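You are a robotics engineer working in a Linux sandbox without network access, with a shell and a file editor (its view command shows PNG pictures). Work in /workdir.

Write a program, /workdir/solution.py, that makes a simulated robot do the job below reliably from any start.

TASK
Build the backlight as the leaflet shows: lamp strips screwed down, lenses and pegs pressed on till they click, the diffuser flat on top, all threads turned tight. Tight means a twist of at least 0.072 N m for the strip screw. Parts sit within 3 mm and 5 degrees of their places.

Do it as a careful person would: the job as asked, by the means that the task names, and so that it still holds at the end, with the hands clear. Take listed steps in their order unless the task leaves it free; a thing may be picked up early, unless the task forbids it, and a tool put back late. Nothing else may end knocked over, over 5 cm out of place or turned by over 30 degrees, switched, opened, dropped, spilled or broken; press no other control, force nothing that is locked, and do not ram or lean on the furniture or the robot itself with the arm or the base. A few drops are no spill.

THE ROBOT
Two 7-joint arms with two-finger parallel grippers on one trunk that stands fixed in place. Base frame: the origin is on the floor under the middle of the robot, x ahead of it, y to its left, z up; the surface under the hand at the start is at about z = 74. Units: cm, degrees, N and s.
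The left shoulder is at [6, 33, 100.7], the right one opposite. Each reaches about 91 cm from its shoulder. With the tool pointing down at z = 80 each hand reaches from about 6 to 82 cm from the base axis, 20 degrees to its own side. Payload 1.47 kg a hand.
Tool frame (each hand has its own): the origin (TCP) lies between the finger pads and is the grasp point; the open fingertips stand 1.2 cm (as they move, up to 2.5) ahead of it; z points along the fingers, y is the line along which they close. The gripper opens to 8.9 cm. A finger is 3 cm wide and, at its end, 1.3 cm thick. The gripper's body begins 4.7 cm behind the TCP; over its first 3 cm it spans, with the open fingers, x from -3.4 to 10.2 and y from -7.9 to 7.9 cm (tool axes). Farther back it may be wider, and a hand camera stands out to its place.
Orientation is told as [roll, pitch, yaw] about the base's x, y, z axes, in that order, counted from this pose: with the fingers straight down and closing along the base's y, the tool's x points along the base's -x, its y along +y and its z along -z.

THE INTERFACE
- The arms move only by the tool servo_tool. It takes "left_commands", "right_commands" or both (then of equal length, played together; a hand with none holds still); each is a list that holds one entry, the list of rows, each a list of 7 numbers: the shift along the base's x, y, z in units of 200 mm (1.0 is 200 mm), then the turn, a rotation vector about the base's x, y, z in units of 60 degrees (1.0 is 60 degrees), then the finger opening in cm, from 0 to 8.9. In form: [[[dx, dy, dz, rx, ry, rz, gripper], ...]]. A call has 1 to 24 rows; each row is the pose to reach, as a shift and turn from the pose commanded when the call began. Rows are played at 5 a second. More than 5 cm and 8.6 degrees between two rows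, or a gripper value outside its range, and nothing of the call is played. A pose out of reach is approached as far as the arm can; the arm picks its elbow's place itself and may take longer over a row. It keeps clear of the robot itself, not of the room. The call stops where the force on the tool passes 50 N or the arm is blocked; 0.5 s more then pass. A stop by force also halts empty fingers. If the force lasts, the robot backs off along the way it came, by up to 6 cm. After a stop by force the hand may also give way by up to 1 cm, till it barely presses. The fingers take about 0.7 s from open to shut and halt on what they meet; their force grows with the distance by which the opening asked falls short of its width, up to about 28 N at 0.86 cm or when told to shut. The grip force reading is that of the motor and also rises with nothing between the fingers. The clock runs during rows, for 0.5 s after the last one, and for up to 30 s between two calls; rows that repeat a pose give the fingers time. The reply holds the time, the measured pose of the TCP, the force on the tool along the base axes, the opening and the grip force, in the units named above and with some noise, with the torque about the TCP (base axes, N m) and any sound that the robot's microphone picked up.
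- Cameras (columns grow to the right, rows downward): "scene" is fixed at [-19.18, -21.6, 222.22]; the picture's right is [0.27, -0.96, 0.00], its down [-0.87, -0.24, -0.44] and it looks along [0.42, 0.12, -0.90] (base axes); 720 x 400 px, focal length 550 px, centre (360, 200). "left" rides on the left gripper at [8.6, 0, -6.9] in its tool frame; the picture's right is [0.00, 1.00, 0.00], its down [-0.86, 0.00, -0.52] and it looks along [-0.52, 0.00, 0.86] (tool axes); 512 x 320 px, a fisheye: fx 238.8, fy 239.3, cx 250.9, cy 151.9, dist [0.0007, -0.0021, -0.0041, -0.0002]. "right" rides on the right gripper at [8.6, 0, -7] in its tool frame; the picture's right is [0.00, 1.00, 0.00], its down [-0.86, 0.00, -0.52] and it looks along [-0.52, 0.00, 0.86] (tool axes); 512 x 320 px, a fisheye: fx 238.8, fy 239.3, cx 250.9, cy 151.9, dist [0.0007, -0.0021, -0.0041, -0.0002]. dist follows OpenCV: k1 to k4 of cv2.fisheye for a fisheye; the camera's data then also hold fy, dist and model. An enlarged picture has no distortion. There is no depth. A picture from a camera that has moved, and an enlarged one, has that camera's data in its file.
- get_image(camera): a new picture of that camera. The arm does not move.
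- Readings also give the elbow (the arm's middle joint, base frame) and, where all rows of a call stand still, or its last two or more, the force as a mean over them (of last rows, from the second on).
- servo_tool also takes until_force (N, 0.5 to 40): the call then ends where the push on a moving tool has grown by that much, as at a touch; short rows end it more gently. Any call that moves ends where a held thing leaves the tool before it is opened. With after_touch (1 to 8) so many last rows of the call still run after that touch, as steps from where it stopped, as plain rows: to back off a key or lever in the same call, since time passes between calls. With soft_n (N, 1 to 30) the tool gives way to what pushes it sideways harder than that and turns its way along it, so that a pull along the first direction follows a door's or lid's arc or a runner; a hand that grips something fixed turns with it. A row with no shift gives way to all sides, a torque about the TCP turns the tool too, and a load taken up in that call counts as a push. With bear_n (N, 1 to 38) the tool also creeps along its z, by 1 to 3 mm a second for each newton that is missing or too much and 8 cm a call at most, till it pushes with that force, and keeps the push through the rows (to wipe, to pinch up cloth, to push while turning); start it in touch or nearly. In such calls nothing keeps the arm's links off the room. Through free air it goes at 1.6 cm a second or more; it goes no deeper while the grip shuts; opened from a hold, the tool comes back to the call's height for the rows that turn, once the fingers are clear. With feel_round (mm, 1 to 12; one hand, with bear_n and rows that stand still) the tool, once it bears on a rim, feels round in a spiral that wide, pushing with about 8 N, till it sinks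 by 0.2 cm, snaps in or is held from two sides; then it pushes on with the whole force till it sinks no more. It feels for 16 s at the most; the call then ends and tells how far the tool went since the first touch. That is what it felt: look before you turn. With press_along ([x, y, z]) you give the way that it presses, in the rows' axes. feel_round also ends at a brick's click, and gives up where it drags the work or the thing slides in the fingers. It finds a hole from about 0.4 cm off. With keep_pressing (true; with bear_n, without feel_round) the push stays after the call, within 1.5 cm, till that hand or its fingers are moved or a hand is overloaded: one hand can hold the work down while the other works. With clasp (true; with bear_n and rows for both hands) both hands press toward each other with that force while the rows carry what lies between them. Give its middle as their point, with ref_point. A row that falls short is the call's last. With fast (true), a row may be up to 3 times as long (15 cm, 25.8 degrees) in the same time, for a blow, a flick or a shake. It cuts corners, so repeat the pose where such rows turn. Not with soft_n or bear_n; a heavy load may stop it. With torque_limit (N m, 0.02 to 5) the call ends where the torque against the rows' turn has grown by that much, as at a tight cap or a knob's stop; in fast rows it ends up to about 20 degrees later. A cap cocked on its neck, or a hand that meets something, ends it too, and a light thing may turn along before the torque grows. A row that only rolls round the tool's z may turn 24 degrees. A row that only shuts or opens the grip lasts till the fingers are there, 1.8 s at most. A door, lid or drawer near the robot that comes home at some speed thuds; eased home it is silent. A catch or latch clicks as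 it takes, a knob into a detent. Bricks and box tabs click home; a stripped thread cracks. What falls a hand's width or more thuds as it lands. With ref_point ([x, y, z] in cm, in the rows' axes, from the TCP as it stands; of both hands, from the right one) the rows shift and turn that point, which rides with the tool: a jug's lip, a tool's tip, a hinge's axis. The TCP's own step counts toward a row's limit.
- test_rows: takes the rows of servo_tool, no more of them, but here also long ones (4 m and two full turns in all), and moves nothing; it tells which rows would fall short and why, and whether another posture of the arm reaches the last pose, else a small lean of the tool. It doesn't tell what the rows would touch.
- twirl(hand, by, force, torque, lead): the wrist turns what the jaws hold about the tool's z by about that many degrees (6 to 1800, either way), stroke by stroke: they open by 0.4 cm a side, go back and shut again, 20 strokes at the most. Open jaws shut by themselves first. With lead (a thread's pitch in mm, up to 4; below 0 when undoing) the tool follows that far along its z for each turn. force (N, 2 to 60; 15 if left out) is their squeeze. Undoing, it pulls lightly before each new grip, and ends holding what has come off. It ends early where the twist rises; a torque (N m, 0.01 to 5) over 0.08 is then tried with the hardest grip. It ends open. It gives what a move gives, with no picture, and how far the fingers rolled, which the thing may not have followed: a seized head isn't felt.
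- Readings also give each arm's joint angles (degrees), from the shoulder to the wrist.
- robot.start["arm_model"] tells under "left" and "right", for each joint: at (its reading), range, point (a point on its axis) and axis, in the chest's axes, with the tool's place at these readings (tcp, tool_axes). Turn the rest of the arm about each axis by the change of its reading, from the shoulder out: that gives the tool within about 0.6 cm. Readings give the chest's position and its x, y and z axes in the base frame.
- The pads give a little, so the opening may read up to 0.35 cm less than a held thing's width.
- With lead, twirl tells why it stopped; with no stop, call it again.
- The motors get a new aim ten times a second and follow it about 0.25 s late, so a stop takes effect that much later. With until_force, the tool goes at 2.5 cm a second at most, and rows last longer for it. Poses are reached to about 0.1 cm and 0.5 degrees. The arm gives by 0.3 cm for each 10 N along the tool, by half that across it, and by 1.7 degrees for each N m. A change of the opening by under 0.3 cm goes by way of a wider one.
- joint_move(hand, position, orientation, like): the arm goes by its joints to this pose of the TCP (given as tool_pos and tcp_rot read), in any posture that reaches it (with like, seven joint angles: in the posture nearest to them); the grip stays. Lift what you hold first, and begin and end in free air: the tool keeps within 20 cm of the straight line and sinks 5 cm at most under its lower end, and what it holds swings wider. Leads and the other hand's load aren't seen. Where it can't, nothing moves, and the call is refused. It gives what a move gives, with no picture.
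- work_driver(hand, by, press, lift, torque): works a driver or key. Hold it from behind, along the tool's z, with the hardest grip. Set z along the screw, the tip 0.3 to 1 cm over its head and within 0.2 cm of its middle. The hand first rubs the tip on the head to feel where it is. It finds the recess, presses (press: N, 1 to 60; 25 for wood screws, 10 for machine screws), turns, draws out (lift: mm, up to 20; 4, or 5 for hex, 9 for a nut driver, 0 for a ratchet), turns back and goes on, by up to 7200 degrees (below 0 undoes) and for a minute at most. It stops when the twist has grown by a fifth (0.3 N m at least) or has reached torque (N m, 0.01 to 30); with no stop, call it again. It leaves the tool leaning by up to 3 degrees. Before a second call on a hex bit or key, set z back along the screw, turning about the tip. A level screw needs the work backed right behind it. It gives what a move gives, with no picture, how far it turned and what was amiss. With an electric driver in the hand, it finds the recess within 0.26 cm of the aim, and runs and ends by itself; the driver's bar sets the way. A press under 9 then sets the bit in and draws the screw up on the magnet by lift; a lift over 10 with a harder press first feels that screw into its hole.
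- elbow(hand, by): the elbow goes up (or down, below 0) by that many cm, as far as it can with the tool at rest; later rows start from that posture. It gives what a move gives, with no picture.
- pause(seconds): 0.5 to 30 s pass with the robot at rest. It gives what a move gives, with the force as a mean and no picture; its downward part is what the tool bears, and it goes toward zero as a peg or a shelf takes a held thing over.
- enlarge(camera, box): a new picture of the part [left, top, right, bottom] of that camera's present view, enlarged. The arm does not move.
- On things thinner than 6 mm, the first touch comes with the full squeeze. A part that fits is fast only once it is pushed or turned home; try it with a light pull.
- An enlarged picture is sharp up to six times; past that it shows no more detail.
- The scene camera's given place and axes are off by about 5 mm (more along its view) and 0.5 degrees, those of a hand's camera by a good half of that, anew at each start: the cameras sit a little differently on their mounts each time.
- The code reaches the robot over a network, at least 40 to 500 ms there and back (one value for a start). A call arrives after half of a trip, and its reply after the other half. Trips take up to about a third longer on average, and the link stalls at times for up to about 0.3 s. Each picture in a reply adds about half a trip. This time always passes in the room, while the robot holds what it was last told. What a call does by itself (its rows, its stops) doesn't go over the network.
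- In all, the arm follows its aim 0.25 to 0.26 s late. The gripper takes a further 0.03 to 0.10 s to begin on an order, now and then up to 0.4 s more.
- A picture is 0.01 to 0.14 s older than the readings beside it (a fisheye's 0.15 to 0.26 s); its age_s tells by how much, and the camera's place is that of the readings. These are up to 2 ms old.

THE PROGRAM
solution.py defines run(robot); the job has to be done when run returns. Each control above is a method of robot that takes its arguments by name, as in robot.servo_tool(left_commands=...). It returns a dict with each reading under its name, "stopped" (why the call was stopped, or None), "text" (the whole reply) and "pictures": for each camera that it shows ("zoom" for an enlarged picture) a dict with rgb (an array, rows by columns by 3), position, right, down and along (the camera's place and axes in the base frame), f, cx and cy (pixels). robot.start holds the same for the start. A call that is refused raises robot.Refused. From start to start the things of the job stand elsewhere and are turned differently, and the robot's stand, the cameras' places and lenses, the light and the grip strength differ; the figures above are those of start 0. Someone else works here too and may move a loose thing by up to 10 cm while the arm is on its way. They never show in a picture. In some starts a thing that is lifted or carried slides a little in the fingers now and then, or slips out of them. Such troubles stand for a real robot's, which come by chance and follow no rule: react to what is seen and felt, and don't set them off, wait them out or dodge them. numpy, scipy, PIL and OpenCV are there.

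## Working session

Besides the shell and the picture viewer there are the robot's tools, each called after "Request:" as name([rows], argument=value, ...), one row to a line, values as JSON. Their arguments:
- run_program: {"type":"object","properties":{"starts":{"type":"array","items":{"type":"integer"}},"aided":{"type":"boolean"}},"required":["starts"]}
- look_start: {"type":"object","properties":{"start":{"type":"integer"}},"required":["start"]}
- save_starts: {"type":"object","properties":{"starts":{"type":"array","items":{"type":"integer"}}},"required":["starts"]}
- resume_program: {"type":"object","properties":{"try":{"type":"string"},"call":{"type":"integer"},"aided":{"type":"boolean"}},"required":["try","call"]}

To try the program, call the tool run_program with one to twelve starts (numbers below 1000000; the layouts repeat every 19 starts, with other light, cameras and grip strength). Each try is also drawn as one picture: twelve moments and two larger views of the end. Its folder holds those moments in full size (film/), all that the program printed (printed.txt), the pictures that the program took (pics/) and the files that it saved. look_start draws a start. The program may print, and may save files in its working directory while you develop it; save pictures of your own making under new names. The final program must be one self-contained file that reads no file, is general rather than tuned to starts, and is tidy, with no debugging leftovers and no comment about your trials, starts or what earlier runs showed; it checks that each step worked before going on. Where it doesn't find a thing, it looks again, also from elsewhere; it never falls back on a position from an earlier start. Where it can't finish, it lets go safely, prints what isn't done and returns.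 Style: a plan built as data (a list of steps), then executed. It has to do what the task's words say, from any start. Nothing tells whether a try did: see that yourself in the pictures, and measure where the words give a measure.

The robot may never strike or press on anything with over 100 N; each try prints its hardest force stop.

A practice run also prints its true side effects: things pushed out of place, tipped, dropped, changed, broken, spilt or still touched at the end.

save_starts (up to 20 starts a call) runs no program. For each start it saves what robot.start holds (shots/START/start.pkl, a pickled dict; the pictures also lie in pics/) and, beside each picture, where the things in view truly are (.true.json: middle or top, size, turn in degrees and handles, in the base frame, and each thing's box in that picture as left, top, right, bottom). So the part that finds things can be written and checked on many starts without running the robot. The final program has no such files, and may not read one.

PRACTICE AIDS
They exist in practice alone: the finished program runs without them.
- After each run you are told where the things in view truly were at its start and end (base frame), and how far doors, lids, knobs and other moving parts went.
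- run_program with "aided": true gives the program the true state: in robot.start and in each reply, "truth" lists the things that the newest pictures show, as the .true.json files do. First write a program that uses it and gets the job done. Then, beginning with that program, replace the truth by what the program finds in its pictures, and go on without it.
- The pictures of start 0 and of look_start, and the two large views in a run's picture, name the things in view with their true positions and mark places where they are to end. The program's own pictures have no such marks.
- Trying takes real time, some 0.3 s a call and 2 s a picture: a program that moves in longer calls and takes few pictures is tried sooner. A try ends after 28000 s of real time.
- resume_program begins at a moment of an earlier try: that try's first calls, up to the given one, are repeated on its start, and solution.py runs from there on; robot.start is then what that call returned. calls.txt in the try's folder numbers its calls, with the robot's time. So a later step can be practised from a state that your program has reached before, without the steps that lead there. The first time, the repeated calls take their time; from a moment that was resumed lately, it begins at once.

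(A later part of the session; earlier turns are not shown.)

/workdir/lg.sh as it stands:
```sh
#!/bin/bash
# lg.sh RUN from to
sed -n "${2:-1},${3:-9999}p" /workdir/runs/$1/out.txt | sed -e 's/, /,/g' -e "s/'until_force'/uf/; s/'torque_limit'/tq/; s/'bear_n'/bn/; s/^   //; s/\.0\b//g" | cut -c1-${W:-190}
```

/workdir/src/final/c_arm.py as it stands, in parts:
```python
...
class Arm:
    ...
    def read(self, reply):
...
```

Request:
run_program(starts=[5,6,7,8,0,1,2,3,18,4,9,10], aided=true)

```text
start 5: the program ran to its end; ended at 294 s after 113 calls; force stops 0; side effects: none; picture: runs/038_start5/film.png
truly, at the start (base frame, cm): backlight pan middle [39.3, -22.5, 76.0], turned -90.0 degrees; diffuser plate middle [44.5, -53.7, 77.1], turned -179.0 degrees; lamp strip middle [44.8, 20.7, 76.1], turned 0.0 degrees; lamp strip middle [44.8, 17.3, 76.1], turned 0.0 degrees; lamp lens middle [62.4, 20.0, 74.4], turned 0.0 degrees; lamp lens middle [49.9, 15.2, 74.8], turned -132.0 degrees; lamp lens middle [27.3, 8.8, 74.4], turned 93.0 degrees; lamp lens middle [41.5, 24.3, 74.4], turned -133.0 degrees; lamp lens middle [57.5, -7.3, 74.4], turned -148.0 degrees; lamp lens middle [61.8, 10.2, 74.4], turned 74.0 degrees; lamp lens middle [58.1, -16.3, 74.4], turned 66.0 degrees; lamp lens middle [37.8, 8.2, 74.8], turned -134.0 degrees; support peg middle [67.1, 9.1, 75.8], turned 52.0 degrees; support peg middle [35.2, 25.0, 75.4], turned 72.0 degrees; support peg middle [43.0, 11.7, 75.8], turned -133.0 degrees; support peg middle [55.3, -20.0, 75.4], turned -81.0 degrees
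truly, at the end (base frame, cm): backlight pan middle [39.3, -22.5, 76.0], turned -90.0 degrees; diffuser plate middle [39.1, -39.3, 78.1], turned -127.0 degrees; lamp strip middle [44.8, 20.7, 76.1], turned 0.0 degrees; lamp strip middle [44.8, 17.3, 76.1], turned 0.0 degrees; strip screw middle [66.4, 3.0, 74.9], turned -160.0 degrees; strip screw middle [54.1, -25.4, 74.5], turned -170.0 degrees; lamp lens middle [62.4, 20.0, 74.4], turned 0.0 degrees; lamp lens middle [49.9, 15.2, 74.8], turned -132.0 degrees; lamp lens middle [27.3, 8.8, 74.4], turned 93.0 degrees; lamp lens middle [41.5, 24.3, 74.4], turned -133.0 degrees; lamp lens middle [57.5, -7.3, 74.4], turned -148.0 degrees; lamp lens middle [61.8, 10.2, 74.4], turned 74.0 degrees; lamp lens middle [58.1, -16.3, 74.4], turned 66.0 degrees; lamp lens middle [37.8, 8.2, 74.8], turned -134.0 degrees; support peg middle [67.1, 9.1, 75.8], turned 52.0 degrees; support peg middle [35.2, 25.0, 75.4], turned 72.0 degrees
lay the diffuser on top: the right hand lost what it held
seat the diffuser between the guides: the left arm fell short
seat the diffuser between the guides: the left arm fell short
Not done: seat the diffuser between the guides
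Not done: exp

start 6: the program ran to its end; ended at 437 s after 195 calls; force stops 0; side effects: none; picture: runs/038_start6/film.png
truly, at the start (base frame, cm): backlight pan middle [47.3, -16.0, 76.0], turned -90.0 degrees; diffuser plate middle [47.5, -48.5, 77.1], turned 174.0 degrees; lamp strip middle [49.8, 25.7, 76.1], turned 0.0 degrees; lamp strip middle [49.8, 22.3, 76.1], turned 0.0 degrees; lamp lens middle [68.5, 9.5, 74.4], turned 134.0 degrees; lamp lens middle [49.5, 13.6, 74.8], turned -73.0 degrees; lamp lens middle [61.9, 1.7, 74.4], turned -124.0 degrees; lamp lens middle [66.2, -6.9, 74.4], turned 35.0 degrees; lamp lens middle [42.0, 13.9, 74.8], turned 67.0 degrees; lamp lens middle [40.0, 29.6, 74.4], turned -72.0 degrees; lamp lens middle [32.9, 1.0, 74.4], turned 17.0 degrees; lamp lens middle [35.1, 18.9, 74.8], turned 91.0 degrees; support peg middle [32.2, -3.5, 75.4], turned -112.0 degrees; support peg middle [65.6, -14.1, 75.4], turned 124.0 degrees; support peg middle [66.5, 15.2, 75.4], turned 124.0 degrees; support peg middle [65.7, -27.7, 75.4], turned 0.0 degrees
truly, at the end (base frame, cm): backlight pan middle [47.0, -15.7, 76.0], turned -90.0 degrees; diffuser plate middle [47.1, -15.8, 77.3], turned -90.0 degrees; lamp strip middle [49.8, 25.7, 76.1], turned 0.0 degrees; lamp strip middle [49.8, 22.3, 76.1], turned 0.0 degrees; strip screw middle [68.5, 18.7, 74.5], turned -12.0 degrees; strip screw middle [64.5, -2.8, 74.5], turned -153.0 degrees; lamp lens middle [68.5, 9.5, 74.4], turned 134.0 degrees; lamp lens middle [49.5, 13.6, 74.8], turned -73.0 degrees; lamp lens middle [61.9, 1.7, 74.4], turned -124.0 degrees; lamp lens middle [66.2, -6.9, 74.4], turned 35.0 degrees; lamp lens middle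 [42.0, 13.9, 74.8], turned 67.0 degrees; lamp lens middle [40.0, 29.6, 74.4], turned -72.0 degrees; lamp lens middle [32.9, 1.0, 74.4], turned 17.0 degrees; lamp lens middle [35.1, 18.9, 74.8], turned 91.0 degrees; support peg middle [32.2, -3.5, 75.4], turned -112.0 degrees; support peg middle [65.6, -14.1, 75.4], turned 124.0 degrees
lay the diffuser on top: the right hand lost what it held

start 7: the program ran to its end; ended at 301 s after 124 calls; force stops 0; side effects: none; picture: runs/038_start7/film.png
truly, at the start (base frame, cm): backlight pan middle [42.1, -14.8, 76.0], turned -90.0 degrees; diffuser plate middle [42.3, -48.8, 77.1], turned 169.0 degrees; lamp strip middle [44.8, 25.7, 76.1], turned 0.0 degrees; lamp strip middle [44.8, 22.3, 76.1], turned 0.0 degrees; lamp lens middle [27.1, 24.0, 74.4], turned -79.0 degrees; lamp lens middle [60.1, -1.7, 74.4], turned -90.0 degrees; lamp lens middle [27.3, 8.0, 74.4], turned 72.0 degrees; lamp lens middle [51.2, 30.7, 74.4], turned 159.0 degrees; lamp lens middle [31.1, 10.4, 74.8], turned -92.0 degrees; lamp lens middle [33.5, 29.5, 74.4], turned 32.0 degrees; lamp lens middle [60.6, -21.7, 74.4], turned -64.0 degrees; lamp lens middle [60.9, -7.8, 74.4], turned 42.0 degrees; support peg middle [32.3, 16.6, 75.8], turned 71.0 degrees; support peg middle [27.2, -10.1, 75.4], turned -7.0 degrees; support peg middle [39.6, 17.8, 75.8], turned -112.0 degrees; support peg middle [27.1, -5.4, 75.4], turned 157.0 degrees
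truly, at the end (base frame, cm): backlight pan middle [42.1, -14.8, 76.0], turned -90.0 degrees; diffuser plate middle [42.1, -14.7, 77.3], turned -90.0 degrees; lamp strip middle [44.8, 25.7, 76.1], turned 0.0 degrees; lamp strip middle [44.8, 22.3, 76.1], turned 0.0 degrees; lamp lens middle [27.1, 24.0, 74.4], turned -79.0 degrees; lamp lens middle [60.1, -1.7, 74.4], turned -90.0 degrees; lamp lens middle [27.3, 8.0, 74.4], turned 72.0 degrees; lamp lens middle [51.2, 30.7, 74.4], turned 159.0 degrees; lamp lens middle [31.1, 10.4, 74.8], turned -92.0 degrees; lamp lens middle [33.5, 29.5, 74.4], turned 32.0 degrees; lamp lens middle [60.6, -21.7, 74.4], turned -64.0 degrees; lamp lens middle [60.9, -7.8, 74.4], turned 42.0 degrees; support peg middle [32.3, 16.6, 75.8], turned 71.0 degrees; support peg middle [27.2, -10.1, 75.4], turned -7.0 degrees; support peg middle [39.6, 17.8, 75.8], turned -112.0 degrees; support peg middle [27.1, -5.4, 75.4], turned 157.0 degrees
lay the diffuser on top: the right hand lost what it held

start 8: the program ran to its end; ended at 238 s after 102 calls; force stops 0; side effects: none; picture: runs/038_start8/film.png
truly, at the start (base frame, cm): backlight pan middle [37.3, -21.0, 76.0], turned -90.0 degrees; diffuser plate middle [39.6, -51.9, 77.1], turned -180.0 degrees; lamp strip middle [39.8, 20.7, 76.1], turned 0.0 degrees; lamp strip middle [39.8, 17.3, 76.1], turned 0.0 degrees; strip screw middle [24.6, 24.4, 74.5], turned -72.0 degrees; lamp lens middle [26.5, 3.2, 74.8], turned -118.0 degrees; lamp lens middle [30.4, 15.3, 74.8], turned 103.0 degrees; lamp lens middle [40.9, 8.8, 74.8], turned 66.0 degrees; lamp lens middle [56.4, -4.6, 74.4], turned -144.0 degrees; lamp lens middle [30.6, 27.3, 74.4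], turned 143.0 degrees; lamp lens middle [57.7, 17.2, 74.4], turned -17.0 degrees; lamp lens middle [53.6, -28.8, 74.4], turned 26.0 degrees; lamp lens middle [51.7, -3.4, 74.4], turned -48.0 degrees; support peg middle [23.0, -5.5, 75.4], turned 63.0 degrees; support peg middle [56.2, -11.4, 75.4], turned -95.0 degrees; support peg middle [43.4, 24.5, 75.4], turned -18.0 degrees
truly, at the end (base frame, cm): backlight pan middle [37.3, -21.0, 76.0], turned -90.0 degrees; diffuser plate middle [37.3, -21.1, 77.3], turned -90.0 degrees; lamp strip middle [39.8, 20.7, 76.1], turned 0.0 degrees; lamp strip middle [39.8, 17.3, 76.1], turned 0.0 degrees; strip screw middle [24.6, 24.4, 74.5], turned -72.0 degrees; lamp lens middle [26.5, 3.2, 74.8], turned -118.0 degrees; lamp lens middle [30.4, 15.3, 74.8], turned 103.0 degrees; lamp lens middle [40.9, 8.8, 74.8], turned 66.0 degrees; lamp lens middle [56.4, -4.6, 74.4], turned -144.0 degrees; lamp lens middle [30.6, 27.3, 74.4], turned 143.0 degrees; lamp lens middle [57.7, 17.2, 74.4], turned -17.0 degrees; lamp lens middle [53.6, -28.8, 74.4], turned 26.0 degrees; lamp lens middle [51.7, -3.4, 74.4], turned -48.0 degrees; support peg middle [23.0, -5.5, 75.4], turned 63.0 degrees; support peg middle [56.2, -11.4, 75.4], turned -95.0 degrees; support peg middle [43.4, 24.5, 75.4], turned -18.0 degrees
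lay the diffuser on top: the right hand lost what it held

start 0: the program ran to its end; ended at 152 s after 81 calls; force stops 0; side effects: none; picture: runs/038_start0/film.png
truly, at the start (base frame, cm): backlight pan middle [37.3, -11.0, 76.0], turned -90.0 degrees; diffuser plate middle [38.9, -43.9, 77.1], turned 172.0 degrees; lamp strip middle [39.8, 30.7, 76.1], turned 0.0 degrees; lamp strip middle [39.8, 27.3, 76.1], turned 0.0 degrees; strip screw middle [28.8, 34.3, 74.5], turned -133.0 degrees; strip screw middle [26.6, 12.7, 74.9], turned 28.0 degrees; lamp lens middle [49.5, 34.4, 74.4], turned 59.0 degrees; lamp lens middle [23.0, -7.0, 74.4], turned -157.0 degrees; lamp lens middle [43.4, 34.0, 74.4], turned -55.0 degrees; lamp lens middle [45.9, 9.3, 74.4], turned -82.0 degrees; lamp lens middle [31.5, 23.8, 74.8], turned 164.0 degrees; lamp lens middle [22.7, 0.4, 74.4], turned 117.0 degrees; lamp lens middle [22.4, 18.4, 74.4], turned -49.0 degrees; lamp lens middle [54.0, -2.3, 74.4], turned 121.0 degrees; support peg middle [58.5, 6.6, 75.4], turned -50.0 degrees; support peg middle [56.8, 29.6, 75.4], turned 64.0 degrees
truly, at the end (base frame, cm): backlight pan middle [37.3, -11.0, 76.0], turned -90.0 degrees; diffuser plate middle [38.9, -43.9, 77.1], turned 172.0 degrees; lamp strip middle [39.8, 30.7, 76.1], turned 0.0 degrees; lamp strip middle [39.8, 27.3, 76.1], turned 0.0 degrees; strip screw middle [28.8, 34.3, 74.5], turned -133.0 degrees; strip screw middle [41.8, -11.1, 75.4], turned -28.0 degrees; lamp lens middle [49.5, 34.4, 74.4], turned 59.0 degrees; lamp lens middle [23.0, -7.0, 74.4], turned -157.0 degrees; lamp lens middle [43.4, 34.0, 74.4], turned -55.0 degrees; lamp lens middle [45.9, 9.3,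 74.4], turned -82.0 degrees; lamp lens middle [31.5, 23.8, 74.8], turned 164.0 degrees; lamp lens middle [22.7, 0.4, 74.4], turned 117.0 degrees; lamp lens middle [22.4, 18.4, 74.4], turned -49.0 degrees; lamp lens middle [54.0, -2.3, 74.4], turned 121.0 degrees; support peg middle [58.5, 6.6, 75.4], turned -50.0 degrees; support peg middle [56.8, 29.6, 75.4], turned 64.0 degrees
CRASH

start 1: the program ran to its end; ended at 413 s after 235 calls; force stops 0; side effects: none; picture: runs/038_start1/film.png
truly, at the start (base frame, cm): backlight pan middle [39.3, -5.4, 76.0], turned -92.0 degrees; diffuser plate middle [42.7, -38.1, 77.1], turned -177.0 degrees; lamp strip middle [44.8, 35.7, 76.1], turned 0.0 degrees; lamp strip middle [44.8, 32.3, 76.1], turned 0.0 degrees; strip screw middle [56.2, 0.3, 74.5], turned -38.0 degrees; lamp lens middle [42.9, 28.9, 74.8], turned 131.0 degrees; lamp lens middle [57.9, 6.5, 74.4], turned 131.0 degrees; lamp lens middle [50.9, 41.0, 74.4], turned -19.0 degrees; lamp lens middle [56.9, 11.2, 74.4], turned -135.0 degrees; lamp lens middle [61.8, 30.5, 74.4], turned -32.0 degrees; lamp lens middle [27.5, 34.0, 74.4], turned -130.0 degrees; lamp lens middle [62.8, 26.0, 74.4], turned -67.0 degrees; lamp lens middle [57.8, 39.6, 74.4], turned 11.0 degrees; support peg middle [46.3, 41.0, 75.4], turned -58.0 degrees; support peg middle [32.0, 39.7, 75.4], turned 138.0 degrees; support peg middle [42.4, 24.2, 75.8], turned 96.0 degrees
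truly, at the end (base frame, cm): backlight pan middle [39.3, -5.4, 76.0], turned -92.0 degrees; diffuser plate middle [42.7, -38.1, 77.1], turned -177.0 degrees; lamp strip middle [44.8, 35.7, 76.1], turned 0.0 degrees; lamp strip middle [44.8, 32.3, 76.1], turned 0.0 degrees; strip screw middle [42.5, -3.5, 75.4], turned 54.0 degrees; strip screw middle [43.8, -5.6, 75.4], turned 48.0 degrees; lamp lens middle [42.9, 28.9, 74.8], turned 131.0 degrees; lamp lens middle [57.9, 6.5, 74.4], turned 131.0 degrees; lamp lens middle [50.9, 41.0, 74.4], turned -19.0 degrees; lamp lens middle [56.9, 11.2, 74.4], turned -135.0 degrees; lamp lens middle [61.8, 30.5, 74.4], turned -32.0 degrees; lamp lens middle [27.5, 34.0, 74.4], turned -130.0 degrees; lamp lens middle [62.8, 26.0, 74.4], turned -67.0 degrees; lamp lens middle [57.8, 39.6, 74.4], turned 11.0 degrees; support peg middle [46.3, 41.0, 75.4], turned -58.0 degrees; support peg middle [32.0, 39.7, 75.4], turned 138.0 degrees
CRASH

start 2: the program ran to its end; ended at 515 s after 320 calls; force stops 0; side effects: none; picture: runs/038_start2/film.png
truly, at the start (base frame, cm): backlight pan middle [39.0, -15.4, 76.0], turned -95.0 degrees; diffuser plate middle [40.8, -48.0, 77.1], turned -180.0 degrees; lamp strip middle [39.8, 25.7, 76.1], turned 0.0 degrees; lamp strip middle [39.8, 22.3, 76.1], turned 0.0 degrees; strip screw middle [37.6, 12.1, 74.9], turned -92.0 degrees; lamp lens middle [34.6, 29.5, 74.4], turned 29.0 degrees; lamp lens middle [21.9, 2.2, 74.4], turned 93.0 degrees; lamp lens middle [56.7, 10.0, 74.4], turned 69.0 degrees; lamp lens middle [54.8, -6.3, 74.4], turned 103.0 degrees; lamp lens middle [23.2, -1.9, 74.4], turned -164.0 degrees; lamp lens middle [47.5, 31.0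, 74.4], turned -47.0 degrees; lamp lens middle [48.0, 19.9, 74.8], turned -157.0 degrees; lamp lens middle [55.4, -19.2, 74.4], turned 132.0 degrees; support peg middle [57.5, 23.9, 75.4], turned -76.0 degrees; support peg middle [22.2, 21.9, 75.4], turned -60.0 degrees; support peg middle [57.8, 1.2, 75.4], turned -152.0 degrees
truly, at the end (base frame, cm): backlight pan middle [39.0, -15.4, 76.0], turned -95.0 degrees; diffuser plate middle [40.8, -48.0, 77.1], turned -180.0 degrees; lamp strip middle [39.8, 25.7, 76.1], turned 0.0 degrees; lamp strip middle [39.8, 22.3, 76.1], turned 0.0 degrees; strip screw middle [43.6, -15.8, 75.4], turned 53.0 degrees; lamp lens middle [34.6, 29.5, 74.4], turned 29.0 degrees; lamp lens middle [21.9, 2.2, 74.4], turned 93.0 degrees; lamp lens middle [56.7, 10.0, 74.4], turned 69.0 degrees; lamp lens middle [54.8, -6.3, 74.4], turned 103.0 degrees; lamp lens middle [23.2, -1.9, 74.4], turned -164.0 degrees; lamp lens middle [47.5, 31.0, 74.4], turned -47.0 degrees; lamp lens middle [48.0, 19.9, 74.8], turned -157.0 degrees; lamp lens middle [55.4, -19.2, 74.4], turned 132.0 degrees; support peg middle [57.5, 23.9, 75.4], turned -76.0 degrees; support peg middle [22.2, 21.9, 75.4], turned -60.0 degrees; support peg middle [57.8, 1.2, 75.4], turned -152.0 degrees
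fetch+drop: the fingers did not shut on the thing as they should
fetch+drop: the fingers did not shut on the thing as they should
fetch+drop: the fingers did not shut on the thing as they should

start 3: the program ran to its end; ended at 593 s after 344 calls; force stops 0; side effects: none; picture: runs/038_start3/film.png
truly, at the start (base frame, cm): backlight pan middle [42.4, -9.8, 76.0], turned -89.0 degrees; diffuser plate middle [45.8, -43.0, 77.1], turned -180.0 degrees; lamp strip middle [44.8, 30.7, 76.1], turned 0.0 degrees; lamp strip middle [44.8, 27.3, 76.1], turned 0.0 degrees; strip screw middle [44.0, 19.2, 74.9], turned 173.0 degrees; lamp lens middle [47.8, 33.9, 74.4], turned -156.0 degrees; lamp lens middle [27.8, 31.7, 74.4], turned -126.0 degrees; lamp lens middle [27.7, 13.8, 74.4], turned 124.0 degrees; lamp lens middle [32.3, 22.3, 74.8], turned 16.0 degrees; lamp lens middle [27.6, -8.5, 74.4], turned -159.0 degrees; lamp lens middle [40.7, 24.8, 74.8], turned -90.0 degrees; lamp lens middle [62.1, 18.6, 74.4], turned 152.0 degrees; lamp lens middle [31.4, 12.3, 74.8], turned 172.0 degrees; support peg middle [65.9, 22.1, 75.0], turned 143.0 degrees; support peg middle [59.7, 13.0, 75.8], turned -18.0 degrees; support peg middle [60.0, -6.7, 75.4], turned 149.0 degrees
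truly, at the end (base frame, cm): backlight pan middle [42.4, -9.8, 76.0], turned -89.0 degrees; diffuser plate middle [45.8, -43.0, 77.1], turned -180.0 degrees; lamp strip middle [44.8, 30.7, 76.1], turned 0.0 degrees; lamp strip middle [44.8, 27.3, 76.1], turned 0.0 degrees; strip screw middle [50.9, -4.2, 75.4], turned 64.0 degrees; strip screw middle [48.1, -3.9, 75.3], turned 0.0 degrees; lamp lens middle [47.8, 33.9, 74.4], turned -156.0 degrees; lamp lens middle [27.8, 31.7, 74.4], turned -126.0 degrees; lamp lens middle [27.7, 13.8, 74.4], turned 124.0 degrees; lamp lens middle [32.3, 22.3, 74.8], turned 16.0 degrees; lamp lens middle [27.6, -8.5, 74.4], turned -159.0 degrees; lamp lens middle [40.7, 24.8, 74.8], turned -90.0 degrees; lamp lens middle [62.1, 18.6, 74.4], turned 152.0 degrees; lamp lens middle [31.4, 12.3, 74.8], turned 172.0 degrees; support peg middle [65.9, 22.1, 75.0], turned 143.0 degrees; support peg middle [59.7, 13.0, 75.8], turned -18.0 degrees
fetch+drop: the left arm fell short

start 18: the program ran to its end; ended at 201 s after 100 calls; force stops 0; side effects: none; picture: runs/038_start18/film.png
truly, at the start (base frame, cm): backlight pan middle [42.3, -6.0, 76.0], turned -90.0 degrees; diffuser plate middle [44.1, -38.9, 77.1], turned 174.0 degrees; lamp strip middle [44.8, 35.7, 76.1], turned 0.0 degrees; lamp strip middle [44.8, 32.3, 76.1], turned 0.0 degrees; lamp lens middle [59.0, 8.9, 74.4], turned -143.0 degrees; lamp lens middle [27.7, 20.7, 74.4], turned 173.0 degrees; lamp lens middle [56.9, 3.5, 74.4], turned -151.0 degrees; lamp lens middle [31.1, 22.4, 74.8], turned -89.0 degrees; lamp lens middle [28.2, 8.1, 74.4], turned -73.0 degrees; lamp lens middle [33.7, 39.5, 74.4], turned 142.0 degrees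; lamp lens middle [60.2, 13.1, 74.4], turned -8.0 degrees; lamp lens middle [28.4, 1.8, 74.4], turned -84.0 degrees; support peg middle [62.0, 22.8, 75.4], turned -149.0 degrees; support peg middle [58.3, -4.3, 75.4], turned 9.0 degrees; support peg middle [63.2, 16.4, 75.4], turned 96.0 degrees; support peg middle [62.3, 34.6, 75.4], turned -171.0 degrees
truly, at the end (base frame, cm): backlight pan middle [42.2, -5.9, 76.0], turned -90.0 degrees; diffuser plate middle [44.1, -38.9, 77.1], turned 174.0 degrees; lamp strip middle [44.8, 35.7, 76.1], turned 0.0 degrees; lamp strip middle [44.8, 32.3, 76.1], turned 0.0 degrees; strip screw middle [46.7, -5.9, 75.4], turned 58.0 degrees; lamp lens middle [59.0, 8.9, 74.4], turned -143.0 degrees; lamp lens middle [27.7, 20.7, 74.4], turned 173.0 degrees; lamp lens middle [56.9, 3.5, 74.4], turned -151.0 degrees; lamp lens middle [31.1, 22.4, 74.8], turned -89.0 degrees; lamp lens middle [28.2, 8.1, 74.4], turned -73.0 degrees; lamp lens middle [33.7, 39.5, 74.4], turned 142.0 degrees; lamp lens middle [60.2, 13.1, 74.4], turned -8.0 degrees; lamp lens middle [28.4, 1.8, 74.4], turned -84.0 degrees; support peg middle [62.0, 22.8, 75.4], turned -149.0 degrees; support peg middle [58.3, -4.3, 75.4], turned 9.0 degrees; support peg middle [63.2, 16.4, 75.4], turned 96.0 degrees
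CRASH

start 4: the program ran to its end; ended at 708 s after 358 calls; force stops 0; side effects: none; picture: runs/038_start4/film.png
truly, at the start (base frame, cm): backlight pan middle [42.3, -6.0, 76.0], turned -90.0 degrees; diffuser plate middle [45.0, -39.0, 77.1], turned -180.0 degrees; lamp strip middle [44.8, 35.7, 76.1], turned 0.0 degrees; lamp strip middle [44.8, 32.3, 76.1], turned 0.0 degrees; lamp lens middle [57.6, 30.3, 74.8], turned 156.0 degrees; lamp lens middle [27.9, 3.4, 74.4], turned 29.0 degrees; lamp lens middle [43.6, 23.0, 74.8], turned 2.0 degrees; lamp lens middle [35.8, 27.7, 74.8], turned 19.0 degrees; lamp lens middle [59.5, 5.4, 74.4], turned -29.0 degrees; lamp lens middle [43.8, 27.1, 74.8], turned 162.0 degrees; lamp lens middle [40.3, 23.5, 74.8], turned 90.0 degrees; lamp lens middle [41.2, 40.8, 74.4], turned -108.0 degrees; support peg middle [60.0, 15.4, 76.2], turned -9.0 degrees; support peg middle [62.8, 29.3, 75.4], turned 51.0 degrees; support peg middle [30.4, 16.8, 75.8], turned 127.0 degrees; support peg middle [56.9, 9.4, 75.4], turned 91.0 degrees
truly, at the end (base frame, cm): backlight pan middle [42.3, -6.0, 76.0], turned -90.0 degrees; diffuser plate middle [45.0, -39.0, 77.1], turned -180.0 degrees; lamp strip middle [44.8, 35.7, 76.1], turned 0.0 degrees; lamp strip middle [44.8, 32.3, 76.1], turned 0.0 degrees; lamp lens middle [57.6, 30.3, 74.8], turned 156.0 degrees; lamp lens middle [27.9, 3.4, 74.4], turned 29.0 degrees; lamp lens middle [43.6, 23.0, 74.8], turned 2.0 degrees; lamp lens middle [35.8, 27.7, 74.8], turned 19.0 degrees; lamp lens middle [59.5, 5.4, 74.4], turned -29.0 degrees; lamp lens middle [43.8, 27.1, 74.8], turned 162.0 degrees; lamp lens middle [40.3, 23.5, 74.8], turned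 90.0 degrees; lamp lens middle [41.2, 40.8, 74.4], turned -108.0 degrees; support peg middle [38.7, -15.2, 75.5], turned 166.0 degrees; support peg middle [46.0, -1.9, 75.5], turned 138.0 degrees; support peg middle [47.4, -7.9, 75.5], turned -56.0 degrees; support peg middle [45.4, -7.9, 75.5], turned 88.0 degrees
fetch+drop: the left hand lost what it held

start 9: the program ran to its end; ended at 395 s after 238 calls; force stops 0; side effects: none; picture: runs/038_start9/film.png
truly, at the start (base frame, cm): backlight pan middle [46.4, -15.3, 76.0], turned -90.0 degrees; diffuser plate middle [46.9, -48.9, 77.1], turned 177.0 degrees; lamp strip middle [49.8, 25.7, 76.1], turned 0.0 degrees; lamp strip middle [49.8, 22.3, 76.1], turned 0.0 degrees; lamp lens middle [37.1, 11.0, 74.8], turned 107.0 degrees; lamp lens middle [62.7, -14.7, 74.4], turned -155.0 degrees; lamp lens middle [48.9, 19.9, 74.8], turned 110.0 degrees; lamp lens middle [39.9, 30.1, 74.4], turned 3.0 degrees; lamp lens middle [32.4, 0.0, 74.4], turned -23.0 degrees; lamp lens middle [32.2, 13.0, 74.4], turned -35.0 degrees; lamp lens middle [37.4, 20.1, 74.8], turned -18.0 degrees; lamp lens middle [50.1, 29.6, 74.4], turned 140.0 degrees; support peg middle [63.0, 6.9, 75.8], turned -18.0 degrees; support peg middle [58.4, 29.5, 75.4], turned 34.0 degrees; support peg middle [65.7, 5.7, 76.2], turned 89.0 degrees; support peg middle [61.1, -8.6, 75.4], turned 102.0 degrees
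truly, at the end (base frame, cm): backlight pan middle [46.4, -15.3, 76.0], turned -90.0 degrees; diffuser plate middle [46.9, -48.9, 77.1], turned 177.0 degrees; lamp strip middle [49.8, 25.7, 76.1], turned 0.0 degrees; lamp strip middle [49.8, 22.3, 76.1], turned 0.0 degrees; strip screw middle [64.2, -9.0, 74.5], turned -180.0 degrees; lamp lens middle [37.1, 11.0, 74.8], turned 107.0 degrees; lamp lens middle [62.7, -14.7, 74.4], turned -155.0 degrees; lamp lens middle [48.9, 19.9, 74.8], turned 110.0 degrees; lamp lens middle [39.9, 30.1, 74.4], turned 3.0 degrees; lamp lens middle [32.4, 0.0, 74.4], turned -23.0 degrees; lamp lens middle [32.2, 13.0, 74.4], turned -35.0 degrees; lamp lens middle [37.4, 20.1, 74.8], turned -18.0 degrees; lamp lens middle [50.1, 29.6, 74.4], turned 140.0 degrees; support peg middle [63.0, 6.9, 75.8], turned -18.0 degrees; support peg middle [47.2, -15.5, 75.5], turned -6.0 degrees; support peg middle [65.7, 5.7, 76.2], turned 89.0 degrees

start 10: the program ran to its end; ended at 677 s after 367 calls; force stops 0; side effects: none; picture: runs/038_start10/film.png
truly, at the start (base frame, cm): backlight pan middle [38.2, -25.2, 76.0], turned -91.0 degrees; diffuser plate middle [42.4, -58.5, 77.1], turned 175.0 degrees; lamp strip middle [44.8, 15.7, 76.1], turned 0.0 degrees; lamp strip middle [44.8, 12.3, 76.1], turned 0.0 degrees; strip screw middle [43.2, 7.1, 74.9], turned -149.0 degrees; lamp lens middle [27.4, 15.1, 74.4], turned 75.0 degrees; lamp lens middle [57.6, 19.4, 74.4], turned 42.0 degrees; lamp lens middle [34.9, 21.1, 74.4], turned -131.0 degrees; lamp lens middle [61.6, -21.8, 74.4], turned -168.0 degrees; lamp lens middle [27.8, 11.2, 74.4], turned -21.0 degrees; lamp lens middle [53.4, 21.2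, 74.4], turned 98.0 degrees; lamp lens middle [44.7, 20.1, 74.4], turned 172.0 degrees; lamp lens middle [61.9, -30.8, 74.4], turned 80.0 degrees; support peg middle [54.8, -15.1, 75.4], turned 143.0 degrees; support peg middle [62.3, 0.3, 74.6], turned 89.0 degrees; support peg middle [29.9, 20.8, 75.4], turned 44.0 degrees
truly, at the end (base frame, cm): backlight pan middle [38.1, -25.2, 76.0], turned -91.0 degrees; diffuser plate middle [42.4, -58.5, 77.1], turned 175.0 degrees; lamp strip middle [44.8, 15.7, 76.1], turned 0.0 degrees; lamp strip middle [44.8, 12.3, 76.1], turned 0.0 degrees; strip screw middle [43.2, 7.1, 74.9], turned -149.0 degrees; strip screw middle [64.9, 9.0, 75.3], turned -37.0 degrees; lamp lens middle [42.6, -28.7, 75.3], turned -72.0 degrees; lamp lens middle [57.6, 19.4, 74.4], turned 42.0 degrees; lamp lens middle [34.9, 21.1, 74.4], turned -131.0 degrees; lamp lens middle [61.6, -21.8, 74.4], turned -168.0 degrees; lamp lens middle [27.8, 11.2, 74.4], turned -21.0 degrees; lamp lens middle [53.4, 21.2, 74.4], turned 98.0 degrees; lamp lens middle [39.6, -19.7, 75.8], turned -175.0 degrees; lamp lens middle [61.9, -30.8, 74.4], turned 80.0 degrees; support peg middle [54.8, -15.1, 75.4], turned 143.0 degrees; support peg middle [62.3, 0.3, 74.6], turned 89.0 degrees
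fetch+drop: the right hand lost what it held
```

```bash
cd /workdir; cp -r src/final src/final_038; for s in 0 1 18; do tail -4 runs/038_start$s/out.txt | cut -c1-160; done; for s in 0 1 2 3 18 4 9 10; do echo "--- $s"; grep -h "^X FETCHED\|MISHAP\|RECOVER\|grasp left\|grasp right\|grasp [0-9]\|blocked\|identify" runs/038_start$s/out.txt | awk '/identify/{printf "id(%s %s) ", $4, $9; next} /grasp (left|right)/{printf "%s%s/%s ", substr($2,1,1), $3, $(NF-4); next} /grasp [0-9]/{printf "w%s ", $2; next} /blocked/{printf "BLK "; next} /FETCHED/{print "OK t=" $4; next} {print "!! " substr($0,22,50)}'; done
```

```text
    log('X FETCHED',part.name,REC.t,arm.opening)
                                    ^^^^^^^^^^^
AttributeError: 'NoneType' object has no attribute 'opening'

    log('X FETCHED',part.name,REC.t,arm.opening)
                                    ^^^^^^^^^^^
AttributeError: 'NoneType' object has no attribute 'opening'

    log('X FETCHED',part.name,REC.t,arm.opening)
                                    ^^^^^^^^^^^
AttributeError: 'NoneType' object has no attribute 'opening'

--- 0
id([0.86] t0) rfit/0.11 w0.87 OK t=109.7
id([0.92] t0) rfit/0.0 w0.88 --- 1
id([0.92] t0) lfit/1.02 w0.88 OK t=121.5
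id([0.92] t0) lfit/0.01 w0.91 OK t=157.9
id([0.87] t69) rhand/0.6 id([0.86] t69) rmove/1.51 w0.88 id([0.86] t69) lhand/0.55 id([0.84] t69) lhand/0.05 w0.38 w0.88 OK t=288.7
id([0.92] t0) rfit/0.0 w0.87 OK t=332.6
id([0.9] t0) rfit/0.0 w0.91 OK t=369.6
id([0.93] t0) rfit/0.0 w0.86 --- 2
id([0.72] t0) rfit/0.12 w0.94 OK t=97.0
id([0.97] t0) rfit/0.0 w0.91 OK t=143.1
id([0.9] t0) rfit/0.01 w0.39 !! the fingers did not shut on the thing as they shou
id([0.9] t0) rfit/0.0 w0.41 !! the fingers did not shut on the thing as they shou
id([0.89] t0) rfit/0.0 w0.41 !! the fingers did not shut on the thing as they shou
id([0.96] t0) rfit/0.0 w0.88 OK t=280.6
id([0.97] t0) rfit/0.0 w0.88 OK t=325.7
id([0.96] t0) rfit/0.0 w0.93 OK t=366.2
id([0.87] t69) rhand/-0.09 w0.41 w0.9 OK t=445.6
id([0.98] t0) lfit/0.0 w0.95 OK t=488.4
--- 3
id([0.86] t0) lfit/0.0 w0.89 OK t=103.5
id([0.96] t0) lfit/0.0 w0.86 OK t=145.2
id([0.86] t69) lhand/0.27 BLK lmove/2.02 w0.89 id([0.83] t69) lhand/-0.1 w0.41 w0.87 OK t=254.7
id([0.86] t69) rmove/2.11 BLK rmove/3.28 BLK rmove/4.7 w0.93 id([0.83] t69) rhand/0.06 w0.39 w0.9 OK t=388.4
id([0.46] t69) id([0.98] t0) lfit/0.0 w0.93 OK t=434.2
id([0.97] t0) lfit/0.0 w0.9 OK t=471.9
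id([0.59] t23) lfit/0.31 lmove/2.79 lmove/2.81 lfit/0.88 !! the left arm fell short 
id([0.91] t0) lfit/0.0 w0.89 OK t=564.9
--- 18
id([0.91] t0) lfit/0.18 w0.86 OK t=151.5
id([0.95] t0) lfit/0.0 w0.86 --- 4
id([0.95] t0) lfit/0.16 w1.29 OK t=130.6
id([0.77] t0) lfit/0.01 lfit/0.0 w1.32 OK t=177.8
id([0.95] t0) lfit/0.01 w1.32 OK t=251.5
id([0.93] t0) lfit/0.79 w1.34 OK t=296.4
!! the left hand lost what it held 
id([0.93] t0) lfit/0.0 w1.27 OK t=345.9
id([0.77] t90) lhand/0.1 w0.41 w1.26 OK t=443.9
id([0.73] t90) rhand/0.2 BLK rhand/3.59 BLK rmove/4.23 BLK rmove/5.07 BLK rmove/5.52 w1.52 id([0.77] t90) rhand/0.0 w0.37 w1.27 OK t=633.1
id([0.76] t0) lfit/0.0 w1.34 OK t=679.8
--- 9
id([0.88] t0) lfit/0.27 w1.3 OK t=117.3
id([0.87] t0) lfit/0.0 w1.29 OK t=151.7
id([0.74] t90) rhand/0.04 w0.4 w1.27 OK t=222.4
id([0.97] t0) rfit/0.0 w1.29 OK t=263.0
id([0.91] t0) rfit/0.0 w1.28 OK t=299.3
id([0.9] t0) rfit/0.0 w1.32 OK t=337.8
id([0.79] t0) rfit/0.0 w1.27 OK t=372.0
--- 10
id([0.98] t0) rfit/0.35 w1.74 OK t=105.5
id([-0.55] t90) id([0.49] t90) id([0.67] t90) rmove/8.22 BLK lhand/25.02 id([0.36] t90) id([0.93] t0) rfit/4.94 rfit/0.58 w1.76 OK t=193.4
id([0.97] t0) rfit/0.36 w1.71 !! the right hand lost what it held 
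id([0.99] t180) rmove/1.67 w1.76 id([0.98] t180) lhand/0.35 id([0.98] t180) lhand/-0.11 w1.76 w1.78 OK t=341.3
id([0.98] t180) lhand/0.35 id([0.98] t180) lhand/-0.15 w1.81 w1.8 OK t=432.8
id([0.64] t90) lhand/0.25 id([0.28] t90) id([0.98] t0) rfit/0.14 w1.75 OK t=499.3
id([0.71] t0) rfit/0.09 BLK rfit/1.01 w1.74 OK t=551.4
id([0.98] t180) lhand/0.39 id([0.98] t180) lhand/-0.15 w1.81 w1.79 OK t=634.7
```

```bash
cd /workdir && L=$(grep -n "X DROPPED" runs/038_start2/out.txt | sed -n 2p | cut -d: -f1); W=180 ./lg.sh 038_start2 $L $((L+22)) | grep -v "settled\|PAN"; echo; L=$(grep -n "SHORT" runs/038_start3/out.txt | sed -n 1p | cut -d: -f1); W=230 ./lg.sh 038_start3 $((L-22)) $((L+1)) | grep -v "settled\|PAN"; echo; grep -h "nudged\|seat \|X plate\|SHORT\|plate DIFF\|clasp" runs/038_start5/out.txt | sed -e 's/, /,/g' | cut -c1-260
```

```text
X DROPPED at [44.54,-15.13,81.85,-0,0.3,-24.5]
> r {uf: 5} [44.6,-15.2,84.9,-0,0.3,-24.5] F [0.4,0.4,0.7] w 1.63 
scan screw [32] [0.89] [43.9,-15.53,75.73] y0 t0 TRUE [43.9,-15.6] [74.9,76] 118 180
-- done; call 93 t 156 rt 232
== fetch+drop (False,)
identify screw [36] [0.9] [43.84,-15.52,75.73] y0 t0 TRUE [43.9,-15.6] [74.9,76] 118 180
grasp right fit yaw -70 lean 0 at [0,0,2.28] play 0.8 cost 0.01 crowd 0 refused 0
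sight screw [37] [0.57] [43.86,-15.64,75.73] y0 t0 d [0.02,-0.11,0] TRUE [43.9,-15.6] [74.9,76] 118 180
   fits [(0,0.74),(8,0.76),(180,0.83)]
hover screw [36,37] [0.4,0.54] [43.88,-15.68,75.73] y0 t0 d [0.05,-0.15,0] TRUE [43.9,-15.6] [74.9,76] 118 180
> r {uf: 4} [43.93,-15.73,79.46,-0,0.2,-70.2] F [0,-0.2,-0.3] w 1.64 
> r {uf: 3} [43.91,-15.84,77.94,-0.1,0.1,-70.2] F [-0.2,0.5,-0.8] w 1.64 
grasp 0.39 [0.88] [-0,-0,2.22]
!! MISHAP fetch+drop the fingers did not shut on the thing as they should 
> r {uf: 5} [43.78,-15.7,81.02,-0.1,0.1,-70.2] F [0.2,-1.2,0.5] w 1.88 
scan screw [40] [0.93] [43.8,-15.56,75.73] y0 t0 TRUE [43.8,-15.7] [74.9,76] 116 180
== fetch+drop (False,)

X FETCHED screw 471.9 0.9
X DROPPED at [47.36,-10.1,82.01,0.1,-0.1,-46.8]
> l {uf: 5} [47.34,-10.11,85.03,0.1,-0.1,-46.8] F [0.4,0.6,-0.1] w 1.73 
scan screw [77] [0.67] [50.51,-4.02,75.39] y160 t69 TRUE [50.9,-4.2] [74.8,75.9] 64 91
-- done; call 291 t 484.5 rt 538
== fetch+drop (False,)
identify screw [78] [0.59] [50.58,-4,75.74] y91.3 t23 TRUE [50.9,-4.2] [74.8,75.9] 64 91
grasp left fit yaw -9.7 lean 0 at [0.9,0,2.28] play 0.8 cost 0.31 crowd 0.01 refused 0
sight screw [79] [0.54] [50.93,-4,75.74] y91.3 t23 d [0.34,-0,0] TRUE [50.9,-4.2] [74.8,75.9] 64 91
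   fits [(0,0.39),(40,0.5),(180,0.27)]
hover screw [78,79] [0.16,0.53] [50.85,-3.98,75.64] y86.3 t40 d [0.26,0.02,-0.1] TRUE [50.9,-4.2] [74.8,75.9] 64 91
grasp left move yaw 5.87 lean 0 at [0.9,-0.1,2.18] play 0.8 cost 2.79 crowd 0 refused 0
sight screw [80] [0.48] [50.76,-4.07,75.64] y86.3 t40 d [-0.09,-0.08,0] TRUE [50.9,-4.2] [74.8,75.9] 64 91
   fits [(40,0.58),(40,0.52),(140,0.36),(147,0.28)]
hover screw [78,80] [0.47,0.67] [50.72,-4.07,75.64] y126.4 t40 d [-0.13,-0.09,0] TRUE [50.9,-4.2] [74.8,75.9] 64 91
grasp left move yaw -29.05 lean 0 at [1.2,-0,2.18] play 0.8 cost 2.81 crowd 0.41 refused 0
sight screw [81] [0.4] [50.76,-4.06,75.64] y126.4 t40 d [0.04,0.01,0] TRUE [50.9,-4.2] [74.8,75.9] 64 91
   fits [(40,0.58),(35,0.61),(140,0.22),(155,0.32)]
hover screw [78,81] [0.37,0.7] [50.73,-4.16,75.68] y147.9 t35 d [0.01,-0.09,0.03] TRUE [50.9,-4.2] [74.8,75.9] 64 91
grasp left fit yaw -89.17 lean 0 at [-0.31,0.02,2.3] play 0.4 cost 0.88 crowd 0.23 refused 0
SHORT [48.09,-3.26,82.06,23.3,-10.9,188] [47.93,-3.27,82.03,27.63,-12.95,229.95] [93.7,62,-79.8,110.3,89,84.2,175.3] ['left hand out of reach,approached as far as the arm can: row 15 (row 15: joint 7 at its end (1 is at the should
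!! MISHAP fetch+drop the left arm fell short 

   plate DIFFUSER [17] [0.92] [44.42,-53.73,77.32] y1.3 t0 TRUE [44.5,-53.7] [77.0,77.2] -179.0 0
   plate DIFFUSER [24] [0.95] [44.09,-43.5,77.98] y22.9 t3 TRUE [44.2,-43.5] [77.0,78.9] -157.0 3
== seat the diffuser between the guides ()
   plate DIFFUSER [29] [0.95] [43.97,-43.39,77.75] y23.0 t2 TRUE [44.2,-43.5] [77.0,78.9] -157.0 3
   nudged [12.45,-10.7,0.0] 39.12 True [-3.92,0.03,1.59]
   plate DIFFUSER [31] [0.89] [41.55,-41.07,78.13] y37.7 t1 TRUE [41.7,-41.2] [77.0,79.1] -142.0 3
   nudged [12.45,-10.7,0.0] 30.17 True [-3.8,0.01,1.69]
   plate DIFFUSER [33] [0.91] [38.99,-39.38,78.16] y52.8 t0 TRUE [39.1,-39.3] [78.0,78.2] -127.0 0
   SHORT [50.21,-22.71,88.87,0.0,0.0,-127.1] [50.88,-23.74,82.82,0.0,0.0,-127.23] [45.0,68.0,29.0,26.3,-26.8,88.7,-69.7] ['left hand out of reach,approached as far as the arm can: row 4 (row 4: the arm is stretched; short by 1.1 cm and 0.0 degrees)']
!! MISHAP seat the diffuser between the guides the left arm fell short 
   SHORT [50.26,-22.46,89.88,0.0,-0.1,-127.1] [50.21,-22.71,91.87,0.0,0.0,-127.1] [45.7,68.4,28.4,23.4,-26.2,90.7,-70.5] ['left hand out of reach,approached as far as the arm can: row 2 (row 2: the arm is stretched; short by 1.1 cm and 0.0 degrees)']
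== seat the diffuser between the guides ()
   SHORT [50.11,-22.41,90.77,0.1,-0.1,-127.1] [39.2,-16.54,101.58,0.0,-19.0,-89.01] [46.3,68.4,27.8,21.7,-25.6,92.0,-70.9] ['left hand out of reach,approached as far as the arm can: row 1 (row 1: the arm is stretched; short by 2.1 cm and 0.0 degrees)']
!! MISHAP seat the diffuser between the guides the left arm fell short 
   SHORT [49.87,-22.07,92.6,0.2,-0.1,-127.1] [50.06,-22.19,94.86,0.3,-0.2,-127.1] [46.4,66.0,25.0,22.9,-22.7,92.8,-71.2] ['left hand out of reach,approached as far as the arm can: row 2 (row 2: the arm is stretched; short by 0.8 cm and 0.0 degrees)']
   SHORT [49.86,-21.96,92.89,0.2,-0.1,-127.2] [34.46,37.56,100.7,0.05,-0.02,3.96] [46.7,63.3,19.6,26.9,-17.5,90.9,-71.8] ['left hand out of reach,approached as far as the arm can: row 1 (row 1: the arm is stretched; short by 2.8 cm and 0.0 degrees)']
```

```bash
cd /workdir && grep -h "identify\|X DROPPED\|hover" runs/038_start10/out.txt | sed -e 's/, /,/g' | cut -c1-140 | head -40
```

```text
   identify lens [24] [0.98] [27.46,15.17,74.4] y0.0 t0 TRUE [27.4,15.1] [74.0,74.9] 75.0 0
   hover lens [24,25] [0.9,0.87] [27.42,15.21,74.4] y0.0 t0 d [-0.04,0.04,0.0] TRUE [27.4,15.1] [74.0,74.9] 75.0 0
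X DROPPED at [33.28,-3.23,82.12,-0.2,0.0,130.6]
   identify lens [32] [-0.55] [27.43,-8.98,78.14] y178.4 t90
   identify lens [33] [0.49] [30.48,-13.19,75.82] y178.6 t90
   identify lens [34] [0.67] [30.52,-10.42,75.82] y178.5 t90
   hover lens [34,35] [0.6,-0.85] [30.54,-10.34,73.15] y-1.1 t91 d [0.02,0.08,-2.67]
   identify lens [36] [0.36] [30.2,-10.48,75.82] y-179.0 t90
   identify lens [37] [0.93] [33.76,-3.66,74.8] y0.0 t0 TRUE [33.7,-3.8] [74.3,75.9] 33.0 16
   hover lens [37,38] [0.74,0.94] [33.82,-3.81,75.04] y-0.5 t16 d [0.06,-0.14,0.23] TRUE [33.7,-3.8] [74.3,75.9] 33.0 16
   hover lens [37,39] [0.87,-1.49] [33.82,-3.77,75.04] y-0.3 t17 d [0.0,0.03,0.01] TRUE [33.7,-3.8] [74.3,75.9] 33.0 16
X DROPPED at [33.37,-3.15,82.15,-15.1,2.9,18.9]
   identify lens [46] [0.97] [33.5,-2.99,75.08] y0.0 t0 TRUE [33.4,-3.0] [74.4,75.3] 36.0 0
   hover lens [46,47] [0.88,0.86] [33.4,-2.97,74.8] y0.0 t0 d [-0.1,0.02,-0.28] TRUE [33.4,-3.0] [74.4,75.3] 36.0 0
   identify lens [54] [0.99] [32.76,-1.01,75.08] y0.0 t180 TRUE [32.7,-1.1] [74.4,75.3] 9.0 180
   hover lens [54,55] [0.97,0.92] [32.75,-0.98,74.98] y0.0 t180 d [-0.0,0.03,-0.1] TRUE [32.7,-1.1] [74.4,75.3] 9.0 180
   identify lens [56] [0.98] [38.58,-16.87,75.56] y0.0 t180 TRUE [38.5,-16.9] [74.9,75.8] -133.0 180
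   identify lens [57] [0.98] [38.56,-16.88,75.56] y0.0 t180 TRUE [38.5,-16.9] [74.9,75.8] -133.0 180
   hover lens [57,58] [0.96,0.94] [38.55,-16.9,75.46] y0.0 t180 d [-0.01,-0.03,-0.1] TRUE [38.5,-16.9] [74.9,75.8] -133.0 180
X DROPPED at [39.04,-20.44,92.6,60.7,0.0,10.4]
   identify lens [66] [0.98] [39.1,-22.08,75.56] y0.0 t180 TRUE [39.1,-22.2] [74.9,75.8] 0.0 180
   identify lens [67] [0.98] [39.07,-22.19,75.56] y0.0 t180 TRUE [39.1,-22.2] [74.9,75.8] 0.0 180
   hover lens [67,68] [0.98,0.83] [39.07,-22.21,75.46] y0.0 t180 d [-0.0,-0.02,-0.1] TRUE [39.1,-22.2] [74.9,75.8] 0.0 180
X DROPPED at [42.74,-29.76,82.23,0.1,0.3,46.1]
   identify lens [76] [0.64] [30.43,-13.27,75.82] y178.6 t90
   identify lens [77] [0.28] [30.36,-13.25,75.82] y178.8 t90
   identify lens [78] [0.98] [44.65,20.18,74.68] y0.0 t0 TRUE [44.7,20.1] [74.0,74.9] 172.0 0
   hover lens [78,79] [0.79,0.94] [44.69,20.25,74.4] y0.0 t0 d [0.04,0.07,-0.28] TRUE [44.7,20.1] [74.0,74.9] 172.0 0
X DROPPED at [42.7,-10.19,81.88,-0.2,-0.1,12.2]
   identify lens [86] [0.71] [42.85,-10.59,75.28] y0.0 t0 TRUE [43.0,-10.7] [74.9,75.8] 82.0 0
   hover lens [86,87] [0.63,0.84] [42.98,-10.61,75.28] y0.0 t0 d [0.14,-0.02,0.0] TRUE [43.0,-10.7] [74.9,75.8] 82.0 0
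   hover lens [86,88] [0.66,0.8] [42.97,-10.59,75.28] y0.0 t0 d [-0.01,0.02,0.0] TRUE [43.0,-10.7] [74.9,75.8] 82.0 0
X DROPPED at [41.77,-29.01,81.95,0.0,0.0,63.1]
   identify lens [95] [0.98] [40.93,-31.26,75.56] y0.0 t180 TRUE [40.9,-31.3] [74.9,75.8] 8.0 180
   identify lens [96] [0.98] [40.92,-31.25,75.56] y0.0 t180 TRUE [40.9,-31.3] [74.9,75.8] 8.0 180
   hover lens [96,97] [0.71,0.89] [40.86,-31.29,75.46] y0.0 t180 d [-0.06,-0.04,-0.1] TRUE [40.9,-31.3] [74.9,75.8] 8.0 180
X DROPPED at [39.69,-22.91,92.83,48.0,0.2,6.5]
```

```bash
cd /workdir && python3 - <<'E'
import glob,re,collections,ast
import numpy as np
D=collections.defaultdict(list)
for f in glob.glob('runs/03[0-8]_start*/out.txt'):
    L=open(f).read().split('\n')
    for a,b in zip(L,L[1:]):
        if a.strip().startswith('fits') and 'hover' in b and 'TRUE' in b:
            F=ast.literal_eval(a.strip()[5:]); n=b.split()[1]; t=int(b.split()[-1])
            up=[s for x,s in F if x==0]; dn=[s for x,s in F if x==180]
            if up and dn: D[n,'up' if t<10 else 'inv' if t>170 else 'o'].append(dn[0]-up[0])
for k,v in D.items(): print(k,len(v),np.round(np.percentile(v,[0,5,50,95,100]),2))
E
grep -h "^   fits" -A1 runs/038_start2/out.txt | grep -B1 " 180$" | grep fits
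```

```text
('screw', 'up') 62 [-0.39 -0.37 -0.29 -0.14 -0.09]
('lens', 'up') 116 [-0.28 -0.25 -0.19 -0.1  -0.01]
('peg', 'up') 43 [-0.21 -0.19 -0.14 -0.06 -0.03]
('lens', 'inv') 23 [0.32 0.36 0.39 0.48 0.48]
('peg', 'o') 4 [-0.06 -0.06 -0.05 -0.02 -0.02]
('screw', 'o') 9 [-0.16 -0.14 -0.07  0.06  0.09]
('screw', 'inv') 11 [0.02 0.04 0.07 0.09 0.09]
('lens', 'o') 2 [-0.11 -0.11 -0.11 -0.1  -0.1 ]
```

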